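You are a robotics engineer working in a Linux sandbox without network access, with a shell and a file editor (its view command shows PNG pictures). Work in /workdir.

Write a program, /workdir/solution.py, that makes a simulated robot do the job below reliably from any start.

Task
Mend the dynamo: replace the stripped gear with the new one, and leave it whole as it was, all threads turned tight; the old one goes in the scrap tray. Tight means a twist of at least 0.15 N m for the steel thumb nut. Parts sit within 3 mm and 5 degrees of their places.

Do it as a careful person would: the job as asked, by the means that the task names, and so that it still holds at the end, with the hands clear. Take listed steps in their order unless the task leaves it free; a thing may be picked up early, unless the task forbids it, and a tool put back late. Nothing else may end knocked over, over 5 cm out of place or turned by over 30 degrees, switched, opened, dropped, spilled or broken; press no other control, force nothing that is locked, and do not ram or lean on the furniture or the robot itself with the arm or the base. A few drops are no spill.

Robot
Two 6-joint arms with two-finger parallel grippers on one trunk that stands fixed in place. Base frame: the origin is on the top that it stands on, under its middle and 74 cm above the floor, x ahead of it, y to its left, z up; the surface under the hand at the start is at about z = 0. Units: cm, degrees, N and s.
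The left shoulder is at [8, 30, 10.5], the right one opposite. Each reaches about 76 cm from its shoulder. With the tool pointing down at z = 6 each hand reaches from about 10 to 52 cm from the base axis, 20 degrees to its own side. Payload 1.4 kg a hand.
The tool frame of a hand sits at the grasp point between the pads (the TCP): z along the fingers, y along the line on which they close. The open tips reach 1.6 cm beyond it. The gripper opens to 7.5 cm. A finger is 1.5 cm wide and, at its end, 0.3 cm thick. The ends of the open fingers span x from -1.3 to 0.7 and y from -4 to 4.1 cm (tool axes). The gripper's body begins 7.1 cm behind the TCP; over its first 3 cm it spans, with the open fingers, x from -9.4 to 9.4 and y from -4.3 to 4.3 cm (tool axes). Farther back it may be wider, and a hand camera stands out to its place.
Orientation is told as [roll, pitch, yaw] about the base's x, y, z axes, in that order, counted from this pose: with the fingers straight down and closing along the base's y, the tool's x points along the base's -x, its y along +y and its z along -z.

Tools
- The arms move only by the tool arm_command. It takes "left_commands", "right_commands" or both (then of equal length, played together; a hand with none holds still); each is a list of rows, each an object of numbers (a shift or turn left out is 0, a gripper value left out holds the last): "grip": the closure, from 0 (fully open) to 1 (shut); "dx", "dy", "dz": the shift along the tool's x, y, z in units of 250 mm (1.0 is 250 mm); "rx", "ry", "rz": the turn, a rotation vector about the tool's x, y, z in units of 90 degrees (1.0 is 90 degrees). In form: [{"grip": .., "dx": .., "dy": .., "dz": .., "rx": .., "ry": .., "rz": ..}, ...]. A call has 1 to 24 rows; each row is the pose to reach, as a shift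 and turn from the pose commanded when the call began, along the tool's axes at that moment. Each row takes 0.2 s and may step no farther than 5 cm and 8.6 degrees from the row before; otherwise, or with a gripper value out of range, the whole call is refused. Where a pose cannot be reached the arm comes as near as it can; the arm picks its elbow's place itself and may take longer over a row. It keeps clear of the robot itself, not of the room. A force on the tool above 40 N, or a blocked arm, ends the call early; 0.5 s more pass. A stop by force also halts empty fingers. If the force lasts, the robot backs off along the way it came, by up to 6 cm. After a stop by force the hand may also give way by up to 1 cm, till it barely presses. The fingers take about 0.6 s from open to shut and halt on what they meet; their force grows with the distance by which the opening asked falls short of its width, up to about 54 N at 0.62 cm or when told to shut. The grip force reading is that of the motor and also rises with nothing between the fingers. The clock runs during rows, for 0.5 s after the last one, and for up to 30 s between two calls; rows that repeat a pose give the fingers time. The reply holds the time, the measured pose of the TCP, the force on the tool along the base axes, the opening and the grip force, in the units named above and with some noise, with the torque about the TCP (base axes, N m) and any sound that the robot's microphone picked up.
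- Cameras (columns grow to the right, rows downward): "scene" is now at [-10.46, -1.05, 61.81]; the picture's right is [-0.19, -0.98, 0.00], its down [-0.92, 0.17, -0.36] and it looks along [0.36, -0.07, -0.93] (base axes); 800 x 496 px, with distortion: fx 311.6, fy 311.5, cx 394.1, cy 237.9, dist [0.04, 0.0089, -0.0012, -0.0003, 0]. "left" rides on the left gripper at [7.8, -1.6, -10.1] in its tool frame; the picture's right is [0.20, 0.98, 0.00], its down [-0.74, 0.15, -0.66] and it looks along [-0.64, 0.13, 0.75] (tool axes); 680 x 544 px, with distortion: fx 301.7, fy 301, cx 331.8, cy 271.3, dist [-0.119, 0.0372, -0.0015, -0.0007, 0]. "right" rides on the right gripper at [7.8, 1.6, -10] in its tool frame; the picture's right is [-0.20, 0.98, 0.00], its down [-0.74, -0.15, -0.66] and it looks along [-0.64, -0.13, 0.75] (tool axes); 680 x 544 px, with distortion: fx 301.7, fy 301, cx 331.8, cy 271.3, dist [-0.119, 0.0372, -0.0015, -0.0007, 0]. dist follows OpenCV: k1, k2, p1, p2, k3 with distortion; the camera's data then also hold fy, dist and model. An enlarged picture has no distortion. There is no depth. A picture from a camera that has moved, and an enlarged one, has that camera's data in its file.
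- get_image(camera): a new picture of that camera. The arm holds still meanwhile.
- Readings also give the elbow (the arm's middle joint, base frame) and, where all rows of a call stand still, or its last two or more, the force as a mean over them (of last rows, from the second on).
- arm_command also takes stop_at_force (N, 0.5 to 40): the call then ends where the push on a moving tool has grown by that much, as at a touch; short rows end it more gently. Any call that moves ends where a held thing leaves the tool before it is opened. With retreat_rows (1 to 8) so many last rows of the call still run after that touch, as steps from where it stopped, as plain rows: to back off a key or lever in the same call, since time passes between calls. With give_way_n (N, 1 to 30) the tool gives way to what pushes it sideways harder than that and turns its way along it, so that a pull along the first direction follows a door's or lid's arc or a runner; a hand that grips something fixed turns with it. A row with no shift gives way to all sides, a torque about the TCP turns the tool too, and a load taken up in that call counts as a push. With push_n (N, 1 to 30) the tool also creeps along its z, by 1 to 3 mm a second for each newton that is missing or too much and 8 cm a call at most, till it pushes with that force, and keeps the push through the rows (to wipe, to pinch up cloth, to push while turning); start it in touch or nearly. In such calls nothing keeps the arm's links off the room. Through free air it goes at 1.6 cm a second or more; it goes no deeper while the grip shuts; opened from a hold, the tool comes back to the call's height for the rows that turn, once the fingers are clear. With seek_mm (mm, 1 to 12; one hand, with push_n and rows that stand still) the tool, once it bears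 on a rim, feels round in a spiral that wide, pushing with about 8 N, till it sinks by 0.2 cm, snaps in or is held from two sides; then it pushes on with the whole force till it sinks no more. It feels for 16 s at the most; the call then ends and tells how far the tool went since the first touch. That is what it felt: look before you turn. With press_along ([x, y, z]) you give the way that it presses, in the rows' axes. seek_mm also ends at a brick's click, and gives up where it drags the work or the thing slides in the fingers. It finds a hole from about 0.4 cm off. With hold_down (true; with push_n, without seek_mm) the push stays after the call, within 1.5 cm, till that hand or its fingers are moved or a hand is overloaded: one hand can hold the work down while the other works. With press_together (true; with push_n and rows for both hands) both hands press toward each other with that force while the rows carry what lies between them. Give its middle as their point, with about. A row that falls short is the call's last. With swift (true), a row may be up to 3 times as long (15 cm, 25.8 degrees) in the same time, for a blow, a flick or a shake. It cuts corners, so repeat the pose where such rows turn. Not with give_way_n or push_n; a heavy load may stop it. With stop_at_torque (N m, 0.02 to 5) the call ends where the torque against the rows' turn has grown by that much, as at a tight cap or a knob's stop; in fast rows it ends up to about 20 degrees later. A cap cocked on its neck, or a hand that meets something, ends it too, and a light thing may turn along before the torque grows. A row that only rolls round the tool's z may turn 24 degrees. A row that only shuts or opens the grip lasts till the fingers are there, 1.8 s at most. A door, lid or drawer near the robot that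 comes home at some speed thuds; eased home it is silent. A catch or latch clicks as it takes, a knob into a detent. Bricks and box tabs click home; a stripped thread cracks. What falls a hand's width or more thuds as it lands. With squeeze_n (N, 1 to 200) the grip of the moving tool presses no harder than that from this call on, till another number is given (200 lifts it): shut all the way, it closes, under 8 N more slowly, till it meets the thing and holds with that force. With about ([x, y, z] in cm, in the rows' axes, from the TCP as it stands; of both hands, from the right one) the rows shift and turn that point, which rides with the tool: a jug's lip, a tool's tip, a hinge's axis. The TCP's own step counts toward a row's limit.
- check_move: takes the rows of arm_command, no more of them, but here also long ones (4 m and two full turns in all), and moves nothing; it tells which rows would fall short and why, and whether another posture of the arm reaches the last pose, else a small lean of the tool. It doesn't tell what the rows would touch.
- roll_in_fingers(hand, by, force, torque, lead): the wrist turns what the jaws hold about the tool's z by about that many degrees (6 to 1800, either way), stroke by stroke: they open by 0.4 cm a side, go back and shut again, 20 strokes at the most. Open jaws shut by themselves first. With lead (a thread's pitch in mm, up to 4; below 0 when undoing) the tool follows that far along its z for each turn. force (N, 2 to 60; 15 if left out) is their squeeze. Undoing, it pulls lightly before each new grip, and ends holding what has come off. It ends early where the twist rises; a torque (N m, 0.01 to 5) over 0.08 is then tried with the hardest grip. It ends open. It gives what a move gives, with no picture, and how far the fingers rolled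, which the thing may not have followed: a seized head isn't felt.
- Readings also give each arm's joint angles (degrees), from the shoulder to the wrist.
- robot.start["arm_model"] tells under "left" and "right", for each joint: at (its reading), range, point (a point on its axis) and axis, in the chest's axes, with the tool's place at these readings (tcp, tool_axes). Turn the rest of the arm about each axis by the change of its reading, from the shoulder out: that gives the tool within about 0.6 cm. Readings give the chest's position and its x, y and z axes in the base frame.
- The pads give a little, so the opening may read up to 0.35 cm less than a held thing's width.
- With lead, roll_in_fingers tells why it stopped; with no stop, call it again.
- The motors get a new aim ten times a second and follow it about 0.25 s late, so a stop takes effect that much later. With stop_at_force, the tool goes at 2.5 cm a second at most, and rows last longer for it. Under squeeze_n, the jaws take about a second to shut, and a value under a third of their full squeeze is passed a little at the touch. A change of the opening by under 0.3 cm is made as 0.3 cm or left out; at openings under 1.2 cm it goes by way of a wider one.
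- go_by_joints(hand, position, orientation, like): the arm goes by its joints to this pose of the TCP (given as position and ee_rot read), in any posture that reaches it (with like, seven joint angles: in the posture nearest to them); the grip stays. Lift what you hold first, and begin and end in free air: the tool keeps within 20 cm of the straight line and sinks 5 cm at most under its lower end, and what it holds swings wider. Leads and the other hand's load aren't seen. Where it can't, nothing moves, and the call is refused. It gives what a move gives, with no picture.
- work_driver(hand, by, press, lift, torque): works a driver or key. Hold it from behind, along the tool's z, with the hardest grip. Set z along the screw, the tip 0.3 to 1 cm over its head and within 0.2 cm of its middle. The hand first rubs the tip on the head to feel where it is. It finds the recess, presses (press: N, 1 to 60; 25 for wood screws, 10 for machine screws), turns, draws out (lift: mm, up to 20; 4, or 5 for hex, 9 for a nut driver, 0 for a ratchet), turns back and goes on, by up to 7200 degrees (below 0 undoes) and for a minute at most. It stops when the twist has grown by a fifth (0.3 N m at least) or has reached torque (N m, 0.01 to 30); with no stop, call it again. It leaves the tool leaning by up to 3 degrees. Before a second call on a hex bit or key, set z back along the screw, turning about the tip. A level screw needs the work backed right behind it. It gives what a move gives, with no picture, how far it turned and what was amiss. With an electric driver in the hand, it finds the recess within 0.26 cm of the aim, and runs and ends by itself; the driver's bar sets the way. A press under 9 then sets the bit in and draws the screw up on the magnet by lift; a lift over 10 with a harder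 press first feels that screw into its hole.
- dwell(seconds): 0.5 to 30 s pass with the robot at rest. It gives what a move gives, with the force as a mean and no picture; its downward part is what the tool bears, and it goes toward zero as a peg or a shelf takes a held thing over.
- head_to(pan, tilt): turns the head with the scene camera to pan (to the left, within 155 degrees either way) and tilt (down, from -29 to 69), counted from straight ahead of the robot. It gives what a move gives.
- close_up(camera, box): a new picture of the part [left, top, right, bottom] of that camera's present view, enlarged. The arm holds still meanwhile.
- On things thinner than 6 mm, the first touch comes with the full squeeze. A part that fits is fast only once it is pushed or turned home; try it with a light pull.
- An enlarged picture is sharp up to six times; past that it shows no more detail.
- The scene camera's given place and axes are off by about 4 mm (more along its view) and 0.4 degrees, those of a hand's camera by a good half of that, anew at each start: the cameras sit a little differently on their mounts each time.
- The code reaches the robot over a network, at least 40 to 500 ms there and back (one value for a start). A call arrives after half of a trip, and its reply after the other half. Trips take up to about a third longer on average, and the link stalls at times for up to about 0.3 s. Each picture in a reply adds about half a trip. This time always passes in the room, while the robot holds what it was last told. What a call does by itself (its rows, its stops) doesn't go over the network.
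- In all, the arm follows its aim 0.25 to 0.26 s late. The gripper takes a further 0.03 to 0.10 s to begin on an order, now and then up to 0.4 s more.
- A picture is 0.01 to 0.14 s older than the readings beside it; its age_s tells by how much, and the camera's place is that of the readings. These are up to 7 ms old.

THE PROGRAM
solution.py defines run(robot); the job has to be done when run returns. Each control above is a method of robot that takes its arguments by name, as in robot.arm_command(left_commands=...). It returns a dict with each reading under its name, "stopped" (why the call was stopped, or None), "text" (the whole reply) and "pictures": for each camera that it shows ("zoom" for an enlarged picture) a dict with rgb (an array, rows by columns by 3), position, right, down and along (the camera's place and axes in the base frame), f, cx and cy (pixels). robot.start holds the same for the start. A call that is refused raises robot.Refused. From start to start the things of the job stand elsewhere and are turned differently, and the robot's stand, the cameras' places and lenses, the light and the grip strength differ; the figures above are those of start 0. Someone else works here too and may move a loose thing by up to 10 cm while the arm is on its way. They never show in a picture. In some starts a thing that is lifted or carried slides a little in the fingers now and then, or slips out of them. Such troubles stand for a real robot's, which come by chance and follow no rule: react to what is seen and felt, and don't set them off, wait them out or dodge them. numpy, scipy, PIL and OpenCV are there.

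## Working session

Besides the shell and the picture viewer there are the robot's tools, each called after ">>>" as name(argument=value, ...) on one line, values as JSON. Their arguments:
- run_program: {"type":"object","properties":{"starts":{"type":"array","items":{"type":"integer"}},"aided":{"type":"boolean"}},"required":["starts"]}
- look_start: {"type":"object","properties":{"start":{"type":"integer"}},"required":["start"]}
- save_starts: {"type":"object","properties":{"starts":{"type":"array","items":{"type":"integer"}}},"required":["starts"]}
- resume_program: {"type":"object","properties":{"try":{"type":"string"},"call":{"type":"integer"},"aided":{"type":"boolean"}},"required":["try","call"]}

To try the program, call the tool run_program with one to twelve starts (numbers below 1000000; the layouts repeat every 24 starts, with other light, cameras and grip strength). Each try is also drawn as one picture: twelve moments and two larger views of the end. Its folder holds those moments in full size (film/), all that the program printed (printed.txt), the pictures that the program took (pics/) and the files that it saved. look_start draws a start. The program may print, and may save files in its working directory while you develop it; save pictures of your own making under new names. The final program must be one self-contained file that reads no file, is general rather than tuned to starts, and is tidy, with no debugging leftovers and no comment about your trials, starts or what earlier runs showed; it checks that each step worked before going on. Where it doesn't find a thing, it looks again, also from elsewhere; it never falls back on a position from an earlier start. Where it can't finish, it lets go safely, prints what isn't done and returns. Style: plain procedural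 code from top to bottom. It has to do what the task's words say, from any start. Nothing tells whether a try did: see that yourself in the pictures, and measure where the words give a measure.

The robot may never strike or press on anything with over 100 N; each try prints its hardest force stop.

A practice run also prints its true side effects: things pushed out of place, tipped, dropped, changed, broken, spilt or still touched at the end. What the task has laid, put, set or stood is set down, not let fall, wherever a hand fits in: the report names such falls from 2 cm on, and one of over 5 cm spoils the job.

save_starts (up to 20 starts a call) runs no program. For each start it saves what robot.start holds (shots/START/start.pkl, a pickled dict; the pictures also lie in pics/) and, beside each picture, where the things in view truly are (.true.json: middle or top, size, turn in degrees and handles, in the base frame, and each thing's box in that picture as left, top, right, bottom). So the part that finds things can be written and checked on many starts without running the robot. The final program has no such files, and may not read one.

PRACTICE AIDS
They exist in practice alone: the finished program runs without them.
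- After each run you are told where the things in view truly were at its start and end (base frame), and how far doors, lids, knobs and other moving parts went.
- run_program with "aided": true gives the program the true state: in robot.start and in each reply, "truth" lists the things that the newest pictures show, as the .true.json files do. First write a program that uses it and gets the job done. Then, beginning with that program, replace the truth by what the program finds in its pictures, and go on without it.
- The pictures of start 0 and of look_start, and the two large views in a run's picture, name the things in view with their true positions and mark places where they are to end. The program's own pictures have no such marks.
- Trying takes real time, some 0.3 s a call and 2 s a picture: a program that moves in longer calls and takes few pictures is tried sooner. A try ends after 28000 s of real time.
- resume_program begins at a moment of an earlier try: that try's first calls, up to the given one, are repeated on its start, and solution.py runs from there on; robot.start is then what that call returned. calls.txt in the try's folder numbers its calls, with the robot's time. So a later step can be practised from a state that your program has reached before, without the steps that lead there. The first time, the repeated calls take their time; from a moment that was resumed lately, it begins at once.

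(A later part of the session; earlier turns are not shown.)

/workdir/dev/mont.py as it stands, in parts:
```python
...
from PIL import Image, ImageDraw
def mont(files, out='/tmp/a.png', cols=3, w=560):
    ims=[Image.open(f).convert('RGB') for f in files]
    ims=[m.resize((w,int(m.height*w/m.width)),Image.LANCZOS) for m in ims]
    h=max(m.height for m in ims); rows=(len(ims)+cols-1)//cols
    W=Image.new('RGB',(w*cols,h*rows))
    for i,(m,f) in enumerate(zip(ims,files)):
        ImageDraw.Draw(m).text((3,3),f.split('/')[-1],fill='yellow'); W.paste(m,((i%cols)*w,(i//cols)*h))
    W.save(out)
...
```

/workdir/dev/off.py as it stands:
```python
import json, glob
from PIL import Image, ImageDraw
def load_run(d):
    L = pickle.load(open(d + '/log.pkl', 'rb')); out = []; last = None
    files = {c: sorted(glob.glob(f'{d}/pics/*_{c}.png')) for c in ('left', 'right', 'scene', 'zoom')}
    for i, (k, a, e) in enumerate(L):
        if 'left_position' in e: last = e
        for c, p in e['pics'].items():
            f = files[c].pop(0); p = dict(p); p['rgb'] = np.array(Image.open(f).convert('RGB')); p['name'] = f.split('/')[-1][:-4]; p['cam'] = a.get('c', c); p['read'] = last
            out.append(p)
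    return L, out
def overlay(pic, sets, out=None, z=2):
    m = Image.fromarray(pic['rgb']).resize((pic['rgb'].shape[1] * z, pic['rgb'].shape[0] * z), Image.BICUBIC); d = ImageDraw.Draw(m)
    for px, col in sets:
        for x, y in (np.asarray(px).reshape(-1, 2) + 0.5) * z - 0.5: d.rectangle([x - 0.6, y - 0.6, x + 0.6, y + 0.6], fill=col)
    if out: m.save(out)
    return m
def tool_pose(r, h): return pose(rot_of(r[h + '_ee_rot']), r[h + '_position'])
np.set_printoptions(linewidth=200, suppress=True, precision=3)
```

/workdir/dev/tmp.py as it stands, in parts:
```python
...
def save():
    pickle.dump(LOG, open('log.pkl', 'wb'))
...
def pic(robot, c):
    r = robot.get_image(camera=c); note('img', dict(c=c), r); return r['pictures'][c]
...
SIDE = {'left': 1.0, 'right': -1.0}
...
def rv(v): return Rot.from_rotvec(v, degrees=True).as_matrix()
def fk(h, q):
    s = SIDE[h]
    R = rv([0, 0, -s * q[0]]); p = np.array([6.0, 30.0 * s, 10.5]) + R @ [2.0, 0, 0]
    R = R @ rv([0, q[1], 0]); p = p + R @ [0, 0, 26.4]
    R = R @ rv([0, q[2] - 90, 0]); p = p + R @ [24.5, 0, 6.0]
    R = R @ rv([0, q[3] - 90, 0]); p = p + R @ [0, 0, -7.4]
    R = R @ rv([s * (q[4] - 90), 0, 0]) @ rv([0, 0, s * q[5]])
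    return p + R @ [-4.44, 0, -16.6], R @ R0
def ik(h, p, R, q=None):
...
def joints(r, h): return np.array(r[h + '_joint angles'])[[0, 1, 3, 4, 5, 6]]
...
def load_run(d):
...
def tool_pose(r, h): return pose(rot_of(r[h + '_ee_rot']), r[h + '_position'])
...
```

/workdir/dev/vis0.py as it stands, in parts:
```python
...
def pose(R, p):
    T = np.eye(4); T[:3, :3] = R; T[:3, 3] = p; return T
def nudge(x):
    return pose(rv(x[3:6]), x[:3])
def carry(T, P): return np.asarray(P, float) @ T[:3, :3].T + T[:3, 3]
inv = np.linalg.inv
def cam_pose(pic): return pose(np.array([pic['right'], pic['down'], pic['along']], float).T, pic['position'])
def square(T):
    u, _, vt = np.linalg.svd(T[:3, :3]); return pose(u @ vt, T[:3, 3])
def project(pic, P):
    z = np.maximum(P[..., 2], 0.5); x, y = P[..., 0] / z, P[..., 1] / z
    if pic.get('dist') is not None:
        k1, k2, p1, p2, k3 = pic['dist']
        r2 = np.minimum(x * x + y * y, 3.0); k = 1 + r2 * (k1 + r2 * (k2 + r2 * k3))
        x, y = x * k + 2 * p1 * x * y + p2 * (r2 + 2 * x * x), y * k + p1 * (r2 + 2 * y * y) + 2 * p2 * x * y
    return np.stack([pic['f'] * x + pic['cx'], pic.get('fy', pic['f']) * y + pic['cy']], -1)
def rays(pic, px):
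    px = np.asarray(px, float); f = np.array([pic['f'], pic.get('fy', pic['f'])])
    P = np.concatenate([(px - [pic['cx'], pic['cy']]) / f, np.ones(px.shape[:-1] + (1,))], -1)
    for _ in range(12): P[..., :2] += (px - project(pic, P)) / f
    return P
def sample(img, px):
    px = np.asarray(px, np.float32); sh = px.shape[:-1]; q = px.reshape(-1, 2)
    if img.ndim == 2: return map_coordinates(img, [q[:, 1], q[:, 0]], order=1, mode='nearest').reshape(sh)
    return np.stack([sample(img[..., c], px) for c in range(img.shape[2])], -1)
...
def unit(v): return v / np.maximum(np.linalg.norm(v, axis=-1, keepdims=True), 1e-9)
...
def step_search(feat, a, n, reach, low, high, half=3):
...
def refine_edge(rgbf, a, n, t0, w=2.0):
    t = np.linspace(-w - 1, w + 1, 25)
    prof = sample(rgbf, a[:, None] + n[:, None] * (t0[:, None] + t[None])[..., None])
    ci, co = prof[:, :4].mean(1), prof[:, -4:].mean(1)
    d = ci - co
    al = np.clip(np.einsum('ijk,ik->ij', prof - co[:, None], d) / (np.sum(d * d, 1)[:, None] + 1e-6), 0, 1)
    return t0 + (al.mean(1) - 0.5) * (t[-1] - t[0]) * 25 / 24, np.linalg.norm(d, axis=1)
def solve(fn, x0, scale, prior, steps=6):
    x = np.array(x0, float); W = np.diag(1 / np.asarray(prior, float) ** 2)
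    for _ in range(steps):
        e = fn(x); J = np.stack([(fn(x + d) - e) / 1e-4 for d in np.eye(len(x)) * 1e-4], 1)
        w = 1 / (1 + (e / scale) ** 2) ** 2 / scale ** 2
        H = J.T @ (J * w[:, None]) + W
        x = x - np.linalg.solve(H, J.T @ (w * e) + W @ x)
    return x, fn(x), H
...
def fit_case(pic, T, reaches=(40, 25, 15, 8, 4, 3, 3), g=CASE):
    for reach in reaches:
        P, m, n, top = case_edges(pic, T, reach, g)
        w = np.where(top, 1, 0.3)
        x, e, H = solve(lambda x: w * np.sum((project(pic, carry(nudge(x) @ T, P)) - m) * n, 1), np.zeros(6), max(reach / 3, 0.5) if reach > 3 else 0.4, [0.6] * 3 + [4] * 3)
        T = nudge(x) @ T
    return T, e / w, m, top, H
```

```bash
cd /workdir/dev; cat > t3.py <<'EOF'
import sys
from scipy.optimize import least_squares
def lognudge(T): return np.r_[T[:3,3], Rot.from_matrix(T[:3,:3]).as_rotvec(degrees=True)]
for run in sys.argv[1:]:
  L, pics = load_run('../runs/'+run)
  d=[t for t in L[0][2]['truth'] if t['name']=='dynamo case'][0]
  DYN = pose(rv([0, 0, d['yaw']]), [d['centre'][0], d['centre'][1], 0])
  for h in ('left','right'):
    M0=np.mean([inv(tool_pose(p['read'],h))@square(cam_pose(p)) for p in pics if p['cam']==h],0); M0=square(M0)
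    obs=[]
    def model(x,q):
        dq=x[:6].copy()
        p,R=fk(h,q); r=np.hypot(*(p[:2]-[6,30*SIDE[h]]))
        dq[1]+=x[15]*(r-25)/10; 
        return pose(*fk(h,q+dq)[::-1])@nudge(x[6:12])@M0, nudge([x[12],x[13],0,0,0,0])@DYN@nudge([0,0,0,0,0,x[14]])
    x=np.zeros(16); prior=np.array([1,1,1,2,2,4]+[.2]*3+[.25]*3+[.03,.03,.3,.2])
    def res(x,obs):
        out=[x/prior]
        for nm,q,T,W,_ in obs:
            C,D=model(x,q); out.append(W@lognudge(inv(C)@D@inv(T)))
        return np.concatenate(out)
    ps=[p for p in pics[4:] if p['cam']==h and abs(p['read'][h+'_position'][1])<28]
    for it in range(2):
        obs=[]
        for p in ps:
            Tr=square(cam_pose(p))@inv(M0); q=ik(h,Tr[:3,3],Tr[:3,:3],joints(p['read'],h))
            C,D=model(x,q)
            T,e,m,top,H=fit_case(p,inv(C)@D,(40,25,15,8,4,3,3) if it==0 else (6,3,3))
            cov=inv(H)*0.3+np.diag([.01]*3+[.03]*3)**2
            w,V=np.linalg.eigh(cov); obs.append((p['name'],q,T,(V/np.sqrt(w)).T,np.sqrt(np.diag(inv(H)))[3:].max()))
        x=least_squares(res,x,args=(obs,),loss='soft_l1').x
    print(run,h,'dq',x[:6].round(2),'mount',x[6:12].round(2),'dyn',x[12:].round(2))
    if run==sys.argv[1] or h=='left':
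      qp=None
      for nm,q,T,W,sd in obs:
        C,D=model(x,q); Ct=D@inv(T); Mi=inv(nudge(x[6:12])@M0); A=Ct@Mi; B=C@Mi
        qq=ik(h,A[:3,3],A[:3,:3],q)-ik(h,B[:3,3],B[:3,:3],q)
        if sd<0.25 and run==sys.argv[1]: print(nm,(A[:3,3]-B[:3,3]).round(2),'dq',qq.round(2),'moved',(q-qp).round(0) if qp is not None else '')
        qp=q
EOF
cat lib0.py kin.py vis0.py off.py t3.py > tmp.py; time python3 tmp.py 006_start8 006_start0 006_start12
```

```text
006_start8 left dq [ 0.18 -0.05  1.11 -1.31  0.53  3.61] mount [-0.02 -0.36 -0.51  0.09 -0.09  0.01] dyn [ 0.04 -0.13 -0.43  0.28]
006_left [ 0.03  0.11 -0.02] dq [-0.47 -0.14  0.12  0.01 -0.16 -0.31] moved 
008_left [-0.    0.01 -0.02] dq [ 0.03 -0.02  0.06 -0.05  0.06  0.06] moved [12. 12. -8. -3. -0. 12.]
010_left [ 0.    0.04 -0.  ] dq [-0.04 -0.05  0.06  0.01  0.01  0.05] moved [ 2.  4. -3. -1.  0.  2.]
012_left [-0.04 -0.05 -0.02] dq [ 0.17  0.03  0.01 -0.06  0.01  0.04] moved [-2. -4.  3.  1.  0. -2.]
015_left [-0.05 -0.04  0.04] dq [ 0.18  0.02 -0.11  0.09  0.04  0.12] moved [-4.  3. -3.  0.  0. -4.]
017_left [-0.01  0.01 -0.02] dq [ 0.01 -0.06  0.09 -0.07  0.02  0.06] moved [ 4. -2.  2.  0. -0.  4.]
019_left [ 0.02  0.02 -0.04] dq [-0.07  0.02  0.08 -0.06 -0.03 -0.07] moved [ 4. -2.  2.  0. -0.  4.]
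022_left [-0.    0.03 -0.02] dq [-0.04 -0.07  0.1  -0.05 -0.01 -0.01] moved [-4.  2. -2. -0.  0. -4.]
024_left [ 0.03 -0.03 -0.02] dq [ 0.02  0.11 -0.03 -0.06  0.08  0.06] moved [ 0. -0.  3. -3. -0.  0.]
026_left [ 0.   -0.01  0.  ] dq [-0.    0.01 -0.02 -0.   -0.04 -0.05] moved [-0.  0. -3.  3. -0. -0.]
028_left [ 0.02  0.05 -0.02] dq [-0.08 -0.1   0.12 -0.04  0.05  0.07] moved [  2.  -2.   1.   0.  -0. -13.]
031_left [-0.05 -0.03  0.01] dq [ 0.18 -0.01 -0.01  0.01  0.03 -0.01] moved [-2.  1. -1. -0.  0. 13.]
036_left [-0.03 -0.   -0.02] dq [ 0.1  -0.05  0.08 -0.07  0.07  0.17] moved [  2.  -1.   1.   0.   0. -12.]
038_left [ 0.02 -0.01  0.01] dq [-0.01  0.09 -0.11  0.08  0.06  0.08] moved [ 6.  9. -6. -3. -0.  6.]
040_left [ 0.03 -0.01  0.01] dq [-0.06  0.07 -0.08  0.04  0.03  0.06] moved [ 2.  4. -4.  0. -0.  2.]
043_left [ 0.03  0.04 -0.  ] dq [-0.14  0.06 -0.05  0.1  -0.04 -0.03] moved [  2. -12.  10.  -2.   9.   1.]
045_left [-0.02 -0.08 -0.02] dq [ 0.24 -0.08  0.06 -0.24  0.17  0.17] moved [-11.   9.  -9.   9. -17. -10.]
047_left [ 0.07 -0.02 -0.05] dq [-0.16 -0.22  0.24 -0.41 -0.01 -0.05] moved [ 8.  3. -1.  2. 13.  9.]
050_left [-0.09 -0.06  0.01] dq [ 0.4   0.22 -0.18  0.14  0.22  0.26] moved [ -5. -13.   9. -11.  -8.  -5.]
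052_left [-0.07  0.05 -0.02] dq [ 0.17 -0.09  0.14  0.    0.06  0.2 ] moved [ 11.  -0.   1.   5.   3. -24.]
055_left [-0.07 -0.06  0.04] dq [ 0.28 -0.01 -0.08  0.04  0.13  0.13] moved [-18.  10.  -9.  -1.  -0.  52.]
057_left [-0.06 -0.04  0.04] dq [ 0.23 -0.07 -0.04  0.04  0.1  -0.01] moved [-6.  1. -1. -0.  0. 24.]
059_left [-0.   -0.01  0.03] dq [ 0.07  0.05 -0.12  0.08  0.02 -0.18] moved [-9. -7.  6.  0.  0. 16.]
064_left [-0.05  0.06 -0.03] dq [-0.13 -0.5   0.41 -0.32 -0.13 -0.44] moved [-2. -4.  3.  1.  0. 18.]
006_start8 right dq [0.09 0.64 0.56 1.05 0.62 0.5 ] mount [ 0.05 -0.25  0.14 -0.16 -0.07  0.02] dyn [-0.    0.   -1.46 -0.18]
082_right [-0.    0.01  0.01] dq [ 0.04  0.09 -0.15  0.1   0.08 -0.1 ] moved [-10.  10. -15.   5.   0.  80.]
006_start0 left dq [-0.18  0.02  0.57  0.34  1.5   3.99] mount [ 0.11  0.29 -0.29  0.09 -0.02 -0.03] dyn [-0.02  0.06  0.13 -0.  ]
006_start0 right dq [-1.14  1.01  1.36  0.65 -0.2  -1.61] mount [-0.05 -0.15 -1.08  0.19 -0.04  0.01] dyn [-0.02 -0.03 -2.03 -0.  ]
006_start12 left dq [ 3.46 -0.04  0.42 -3.79 -0.94  0.11] mount [ 0.01 -0.17 -0.44 -0.52  0.1   0.02] dyn [ 0.09 -1.07 -3.54  0.27]
006_start12 right dq [ 1.1   0.1   0.61 -0.56  1.93  3.34] mount [ 0.26 -0.09  0.12  0.05  0.1   0.02] dyn [-0.01 -0.01 -1.16 -0.06]
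real	0m15.347s
user	0m15.062s
sys	0m0.420s
```

```bash
cd /workdir/dev; cat > t4.py <<'EOF'
from scipy.ndimage import gaussian_filter1d
from scipy.spatial import cKDTree
L, pics = load_run('../runs/005_start2')
ps=[p for p in pics if p['name'] in ('005_left','007_left','009_left','013_left','015_left')]
M0=square(np.mean([inv(tool_pose(p['read'],'left'))@square(cam_pose(p)) for p in pics if p['cam']=='left' and 'zoom' not in p['name']],0))
print(M0)
def contour(p,side):
    g=cv2.GaussianBlur(p['rgb'].astype(np.float32).mean(2),(0,0),0.7)
    m=(g<95).astype(np.uint8); m[400:]=0
    w=p['read']['left_grip_width']
    tip=project(p,carry(inv(M0),[[0,side*w/2,1.5]]))[0]
    n,lab=cv2.connectedComponents(m); 
    yy,xx=np.nonzero(m); k=np.argmin((xx-tip[0])**2+(yy-tip[1]-15)**2)
    c=max(cv2.findContours((lab==lab[yy[k],xx[k]]).astype(np.uint8),cv2.RETR_EXTERNAL,cv2.CHAIN_APPROX_NONE)[0],key=len)[:,0].astype(float)
    near=np.linalg.norm(c-tip,axis=1)<25
    k=np.nonzero(near)[0][np.argmin(c[near,1])]
    c=np.roll(c,-k+110,0)[:221]
    c=gaussian_filter1d(c,1.2,axis=0,mode='nearest'); t=unit(np.gradient(c,axis=0)); nn=np.stack([-t[:,1],t[:,0]],1)
    if (sample(g,c+3*nn)-sample(g,c-3*nn)).mean()<0: nn=-nn
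    tt,_=refine_edge(p['rgb'].astype(np.float32),c,nn,np.zeros(len(c))); tt,_=refine_edge(p['rgb'].astype(np.float32),c,nn,tt)
    return gaussian_filter1d(c+nn*tt[:,None],0.8,axis=0,mode='nearest'),nn
import matplotlib; matplotlib.use('Agg'); import matplotlib.pyplot as plt
fig,ax=plt.subplots(2,3,figsize=(15,10))
out={}
for si,side in enumerate((-1,1)):
    cs=[contour(p,side) for p in ps[:3]]; ws=[p['read']['left_grip_width'] for p in ps[:3]]
    r=rays(ps[0],cs[0][0]); D=np.arange(7,17,0.01)
    P=carry(M0,r[:,None]*D[None,:,None]); cost=0
    for (c,nn),w in list(zip(cs,ws))[1:]:
        px=project(ps[0],carry(inv(M0),P+[0,side*(w-ws[0])/2,0]))
        d,j=cKDTree(c).query(px); e=np.sum((px-c[j])*nn[j],-1)
        cost=cost+e**2+100*(d>1.5)+100*(np.sum(nn[j]*cs[0][1][:,None],-1)<0.7)
    k=cost.argmin(1); Q=P[np.arange(len(k)),k]; ok=cost.min(1)<0.3
    out[side]=(Q,ok,cs[0])
    ax[si,0].scatter(Q[ok,0],-Q[ok,2],c=np.nonzero(ok)[0],s=8);ax[si,0].set_aspect(1);ax[si,0].grid();ax[si,0].set_title('x,-z')
    ax[si,1].scatter(Q[ok,1],-Q[ok,2],c=np.nonzero(ok)[0],s=8);ax[si,1].set_aspect(1);ax[si,1].grid();ax[si,1].set_title('y,-z')
    ax[si,2].scatter(cs[0][0][:,0],-cs[0][0][:,1],c=np.arange(221),s=8);ax[si,2].set_aspect(1)
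pickle.dump((out,M0),open('/tmp/fing.pkl','wb'))
plt.tight_layout();plt.savefig('/tmp/a.png',dpi=80)
EOF
rm -f /tmp/a.png; cat lib0.py kin.py vis0.py off.py t4.py > tmp.py; time python3 tmp.py
```

```text
[[  0.203  -0.739  -0.642   7.796]
 [  0.979   0.153   0.134  -1.523]
 [ -0.001  -0.656   0.755 -10.103]
 [  0.      0.      0.      1.   ]]Traceback (most recent call last):
  File "/workdir/dev/tmp.py", line 210, in <module>
    import matplotlib; matplotlib.use('Agg'); import matplotlib.pyplot as plt
    ^^^^^^^^^^^^^^^^^
ModuleNotFoundError: No module named 'matplotlib'

real	0m0.637s
user	0m0.776s
sys	0m0.044s
```

View /tmp/a.png

```text
The path /tmp/a.png does not exist. Please provide a valid path.
```

```bash
cd /workdir/dev; cat >> off.py <<'EOF'
def plots(panels, out='/tmp/a.png', cols=3, S=480):
    rows=(len(panels)+cols-1)//cols
    W=Image.new('RGB',(S*cols,S*rows),'white'); d=ImageDraw.Draw(W)
    for i,(title,sets) in enumerate(panels):
        ox,oy=(i%cols)*S,(i//cols)*S; A=np.vstack([s for s,_ in sets]); lo,hi=A.min(0),A.max(0); c=(lo+hi)/2; sp=(hi-lo).max()*1.1
        f=lambda P:((np.asarray(P)-c)*[1,-1]/sp+0.5)*S+[ox,oy]
        st=10**np.floor(np.log10(sp/3))
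        for k in range(2):
            for v in np.arange(np.ceil((c[k]-sp/2)/st)*st,c[k]+sp/2,st):
                q=f([v,v])[k]
                d.line([q,oy,q,oy+S] if k==0 else [ox,q,ox+S,q],fill=(220,220,220)); d.text((q+2,oy+S-12) if k==0 else (ox+2,q),f'{v:g}',fill='black')
        for s,col in sets:
            for j,(x,y) in enumerate(f(s)):
                d.ellipse([x-1.5,y-1.5,x+1.5,y+1.5],fill=col if col else tuple(int(v) for v in cv2.applyColorMap(np.uint8([[255*j/len(s)]]),cv2.COLORMAP_JET)[0,0]))
        d.text((ox+30,oy+2),title,fill='black'); d.rectangle([ox,oy,ox+S,oy+S],outline='black')
    W.save(out)
EOF
python3 - <<'EOF'
s=open('t4.py').read()
s='\n'.join(l for l in s.split('\n') if 'matplotlib' not in l and 'plt.' not in l and not l.strip().startswith('ax['))
s=s.replace("out={}","out={};pn=[]").replace("    out[side]=(Q,ok,cs[0])","    out[side]=(Q,ok,cs[0]); pn+=[('x,-z',[(Q[ok][:,[0,2]]*[1,-1],None)]),('y,-z',[(Q[ok][:,[1,2]]*[1,-1],None)]),('img',[(cs[0][0][ok]*[1,-1],None)])]")
s+="\nplots(pn)\n"
open('t4.py','w').write(s)
EOF
rm -f /tmp/a.png; cat lib0.py kin.py vis0.py off.py t4.py > tmp.py; time python3 tmp.py
```

```text
[[  0.203  -0.739  -0.642   7.796]
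 [  0.979   0.153   0.134  -1.523]
 [ -0.001  -0.656   0.755 -10.103]
 [  0.      0.      0.      1.   ]]
real	0m3.139s
user	0m3.254s
sys	0m0.072s
```

View /tmp/a.png

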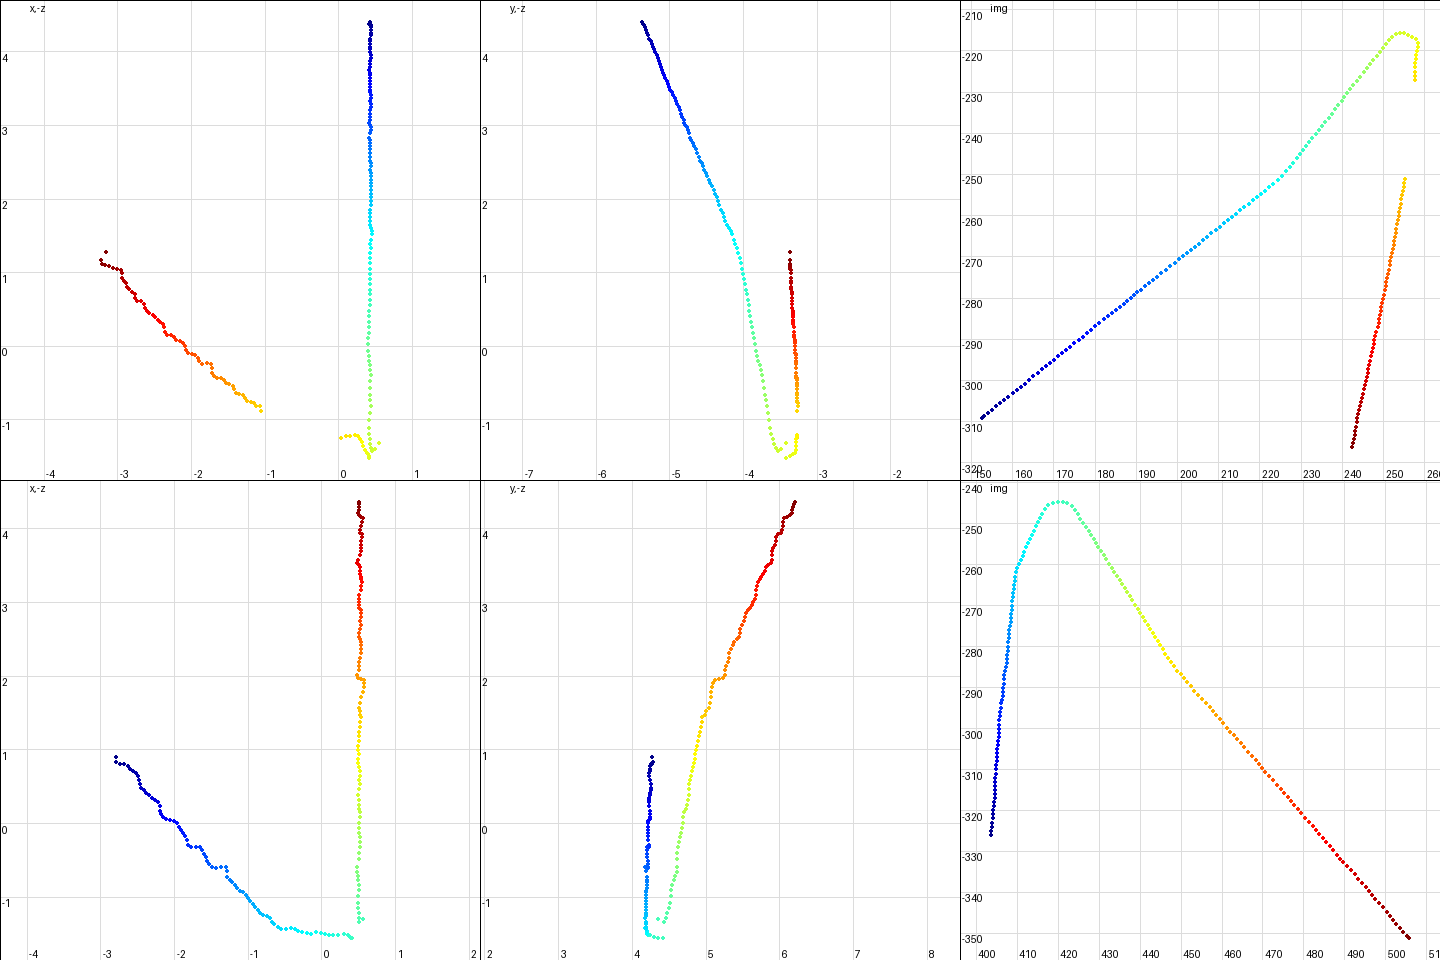

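```bash
cd /workdir/dev; cat > t5.py <<'EOF'
out,M0=pickle.load(open('/tmp/fing.pkl','rb'))
L, pics = load_run('../runs/005_start2'); p0=[p for p in pics if p['name']=='005_left'][0]
segs=[]
for side,(Q,ok,(c,nn)) in out.items():
    front=ok&(Q[:,0]>0.3)&(np.abs(Q[:,1]-0.425)>3.95)
    sel=[front&(Q[:,2]<1.1)&(Q[:,2]>-1.3), front&(Q[:,2]<-1.9)&(Q[:,2]>-4.2), ok&(Q[:,0]<-1.1)&(Q[:,0]>-2.9)]
    if side>0: sel.append(ok&(Q[:,0]<0.3)&(Q[:,0]>-0.5)&(Q[:,2]>1.3))
    for s in sel:
        X=Q[s]; m=X.mean(0); d=np.linalg.svd(X-m)[2][0]; t=(X-m)@d; E=np.array([m+d*t.min(),m+d*t.max()])
        Ec=carry(inv(M0),E); r=rays(p0,c[s]); nrm=np.linalg.svd(unit(r))[2][2]
        Ec-=np.outer(Ec@nrm,nrm); E=carry(M0,Ec)
        a=project(p0,Ec); tt=a[1]-a[0]
        if np.dot([tt[1],-tt[0]],nn[s].mean(0))<0: E=E[::-1]
        segs.append(E)
segs=np.array(segs)
def fit_mount(pic,M,segs,flip):
    t=np.linspace(0,1,20)[None,:,None]; P=(segs[:,:1]*(1-t)+segs[:,1:]*t).reshape(-1,3); D=np.repeat(unit(segs[:,1]-segs[:,0]),20,0)
    g=-np.log(cv2.GaussianBlur(pic['rgb'].astype(np.float32).mean(2),(0,0),0.7)+10); f=pic['rgb'].astype(np.float32)
    x=np.zeros(3)
    for reach in (20,10,5,2,2):
        T=inv(nudge(np.r_[x,0,0,0])@M); a=project(pic,carry(T,P)); tt=unit(project(pic,carry(T,P+0.02*D))-a); n=flip*np.stack([tt[:,1],-tt[:,0]],1)
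        s,sc=step_search(g,a,n,reach,-4.6,0); ok=sc>0.25
        if reach<5: s,_=refine_edge(f,a,n,s)
        m=a+n*s[:,None]
        x,e,H=solve(lambda x:np.sum((project(pic,carry(inv(nudge(np.r_[x,0,0,0])@M),P))-m)*n,1)[ok],x,max(reach/3,0.5),[0.5]*3)
    return x,e
X={'left':[],'right':[]}
for s in range(20):
    d=pickle.load(open(f'../shots/{s}/start.pkl','rb')); line=''
    for h in X:
        p=d['pictures'][h]; M=inv(tool_pose(d,h))@square(cam_pose(p))
        S=(segs-[0,0.425,0])*[1,SIDE[h],1]
        x,e=fit_mount(p,M,S,SIDE[h]); X[h].append(x); line+=f'{h} {x.round(2)} {len(e)} {np.median(np.abs(e)):.2f} {(np.abs(e)<.7).sum()}   '
    print(s,line)
for h in X: print(h,np.mean(X[h],0),np.std(X[h],0))
print(repr((segs-[0,0.425,0]).reshape(-1,6).round(3)))
EOF
cat lib0.py kin.py vis0.py off.py t5.py > tmp.py; time python3 tmp.py
```

```text
0 left [-0.06  0.23  0.09] 140 0.21 140   right [-0.17 -0.06 -0.32] 133 0.12 131   
1 left [-0.33 -0.16 -0.09] 140 0.06 138   right [-0.09 -0.17  0.5 ] 128 0.10 128   
2 left [-0.07 -0.39  0.01] 140 0.07 140   right [-0.38 -0.2   0.08] 129 0.17 129   
3 left [0.15 0.05 0.13] 140 0.12 140   right [-0.41  0.06  0.11] 131 0.11 131   
4 left [-0.55  0.17  0.05] 140 0.13 125   right [-0.24  0.15 -0.1 ] 129 0.10 129   
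5 left [-0.17  0.1   0.  ] 139 0.15 135   right [ 0.07 -0.04 -0.06] 129 0.12 127   
6 left [-0.33  0.03  0.11] 140 0.10 140   right [-0.27  0.16  0.18] 127 0.18 123   
7 left [-0.48  0.39  0.19] 140 0.10 140   right [-0.02  0.39 -0.19] 129 0.15 129   
8 left [-0.34 -0.34  0.  ] 138 0.14 138   right [-0.05 -0.31  0.03] 130 0.13 130   
9 left [-0.07  0.06 -0.12] 137 0.10 136   right [-0.27  0.05  0.39] 129 0.19 123   
10 left [ 0.17  0.21 -0.23] 140 0.09 140   right [ 0.41 -0.02 -0.49] 131 0.10 129   
11 left [ 0.18 -0.18  0.01] 127 0.10 123   right [-0.19 -0.33  0.39] 128 0.17 112   
12 left [-0.13  0.03 -0.22] 136 0.15 135   right [0.1  0.14 0.32] 127 0.19 109   
13 left [ 0.05 -0.05  0.05] 140 0.15 134   right [-0.37  0.02  0.05] 130 0.19 130   
14 left [-0.04  0.09 -0.03] 137 0.10 135   right [-0.22  0.14  0.16] 127 0.24 121   
15 left [-0.44  0.12  0.26] 138 0.11 138   right [-0.42 -0.09  0.07] 123 0.10 123   
16 left [-0.53  0.33  0.26] 137 0.09 136   right [-0.25  0.09 -0.26] 130 0.17 130   
17 left [ 0.04 -0.16 -0.39] 140 0.12 140   right [-0.18 -0.23  0.17] 129 0.21 128   
18 left [0.04 0.14 0.14] 140 0.16 134   right [-0.22 -0.2  -0.17] 130 0.13 129   
19 left [-0.04  0.21 -0.32] 135 0.13 134   right [-0.25 -0.11 -0.27] 131 0.17 131   
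left [-0.148  0.044 -0.004] [0.23  0.2   0.175]
right [-0.171 -0.029  0.029] [0.194 0.178 0.256]
array([[ 0.42 , -4.483, -1.268,  0.418, -4.071,  1.006],
       [ 0.422, -5.705, -4.18 ,  0.434, -4.752, -1.917],
       [-1.157, -3.682,  0.841, -2.937, -3.774, -0.808],
       [ 0.496,  4.077,  1.073,  0.504,  4.482, -1.248],
       [ 0.517,  4.728, -1.885,  0.524,  5.684, -4.192],
       [-2.804,  3.83 , -0.893, -1.127,  3.761,  0.926],
       [-0.494,  3.755,  1.435,  0.292,  3.791,  1.523]])
real	0m1.348s
user	0m1.452s
sys	0m0.052s
```

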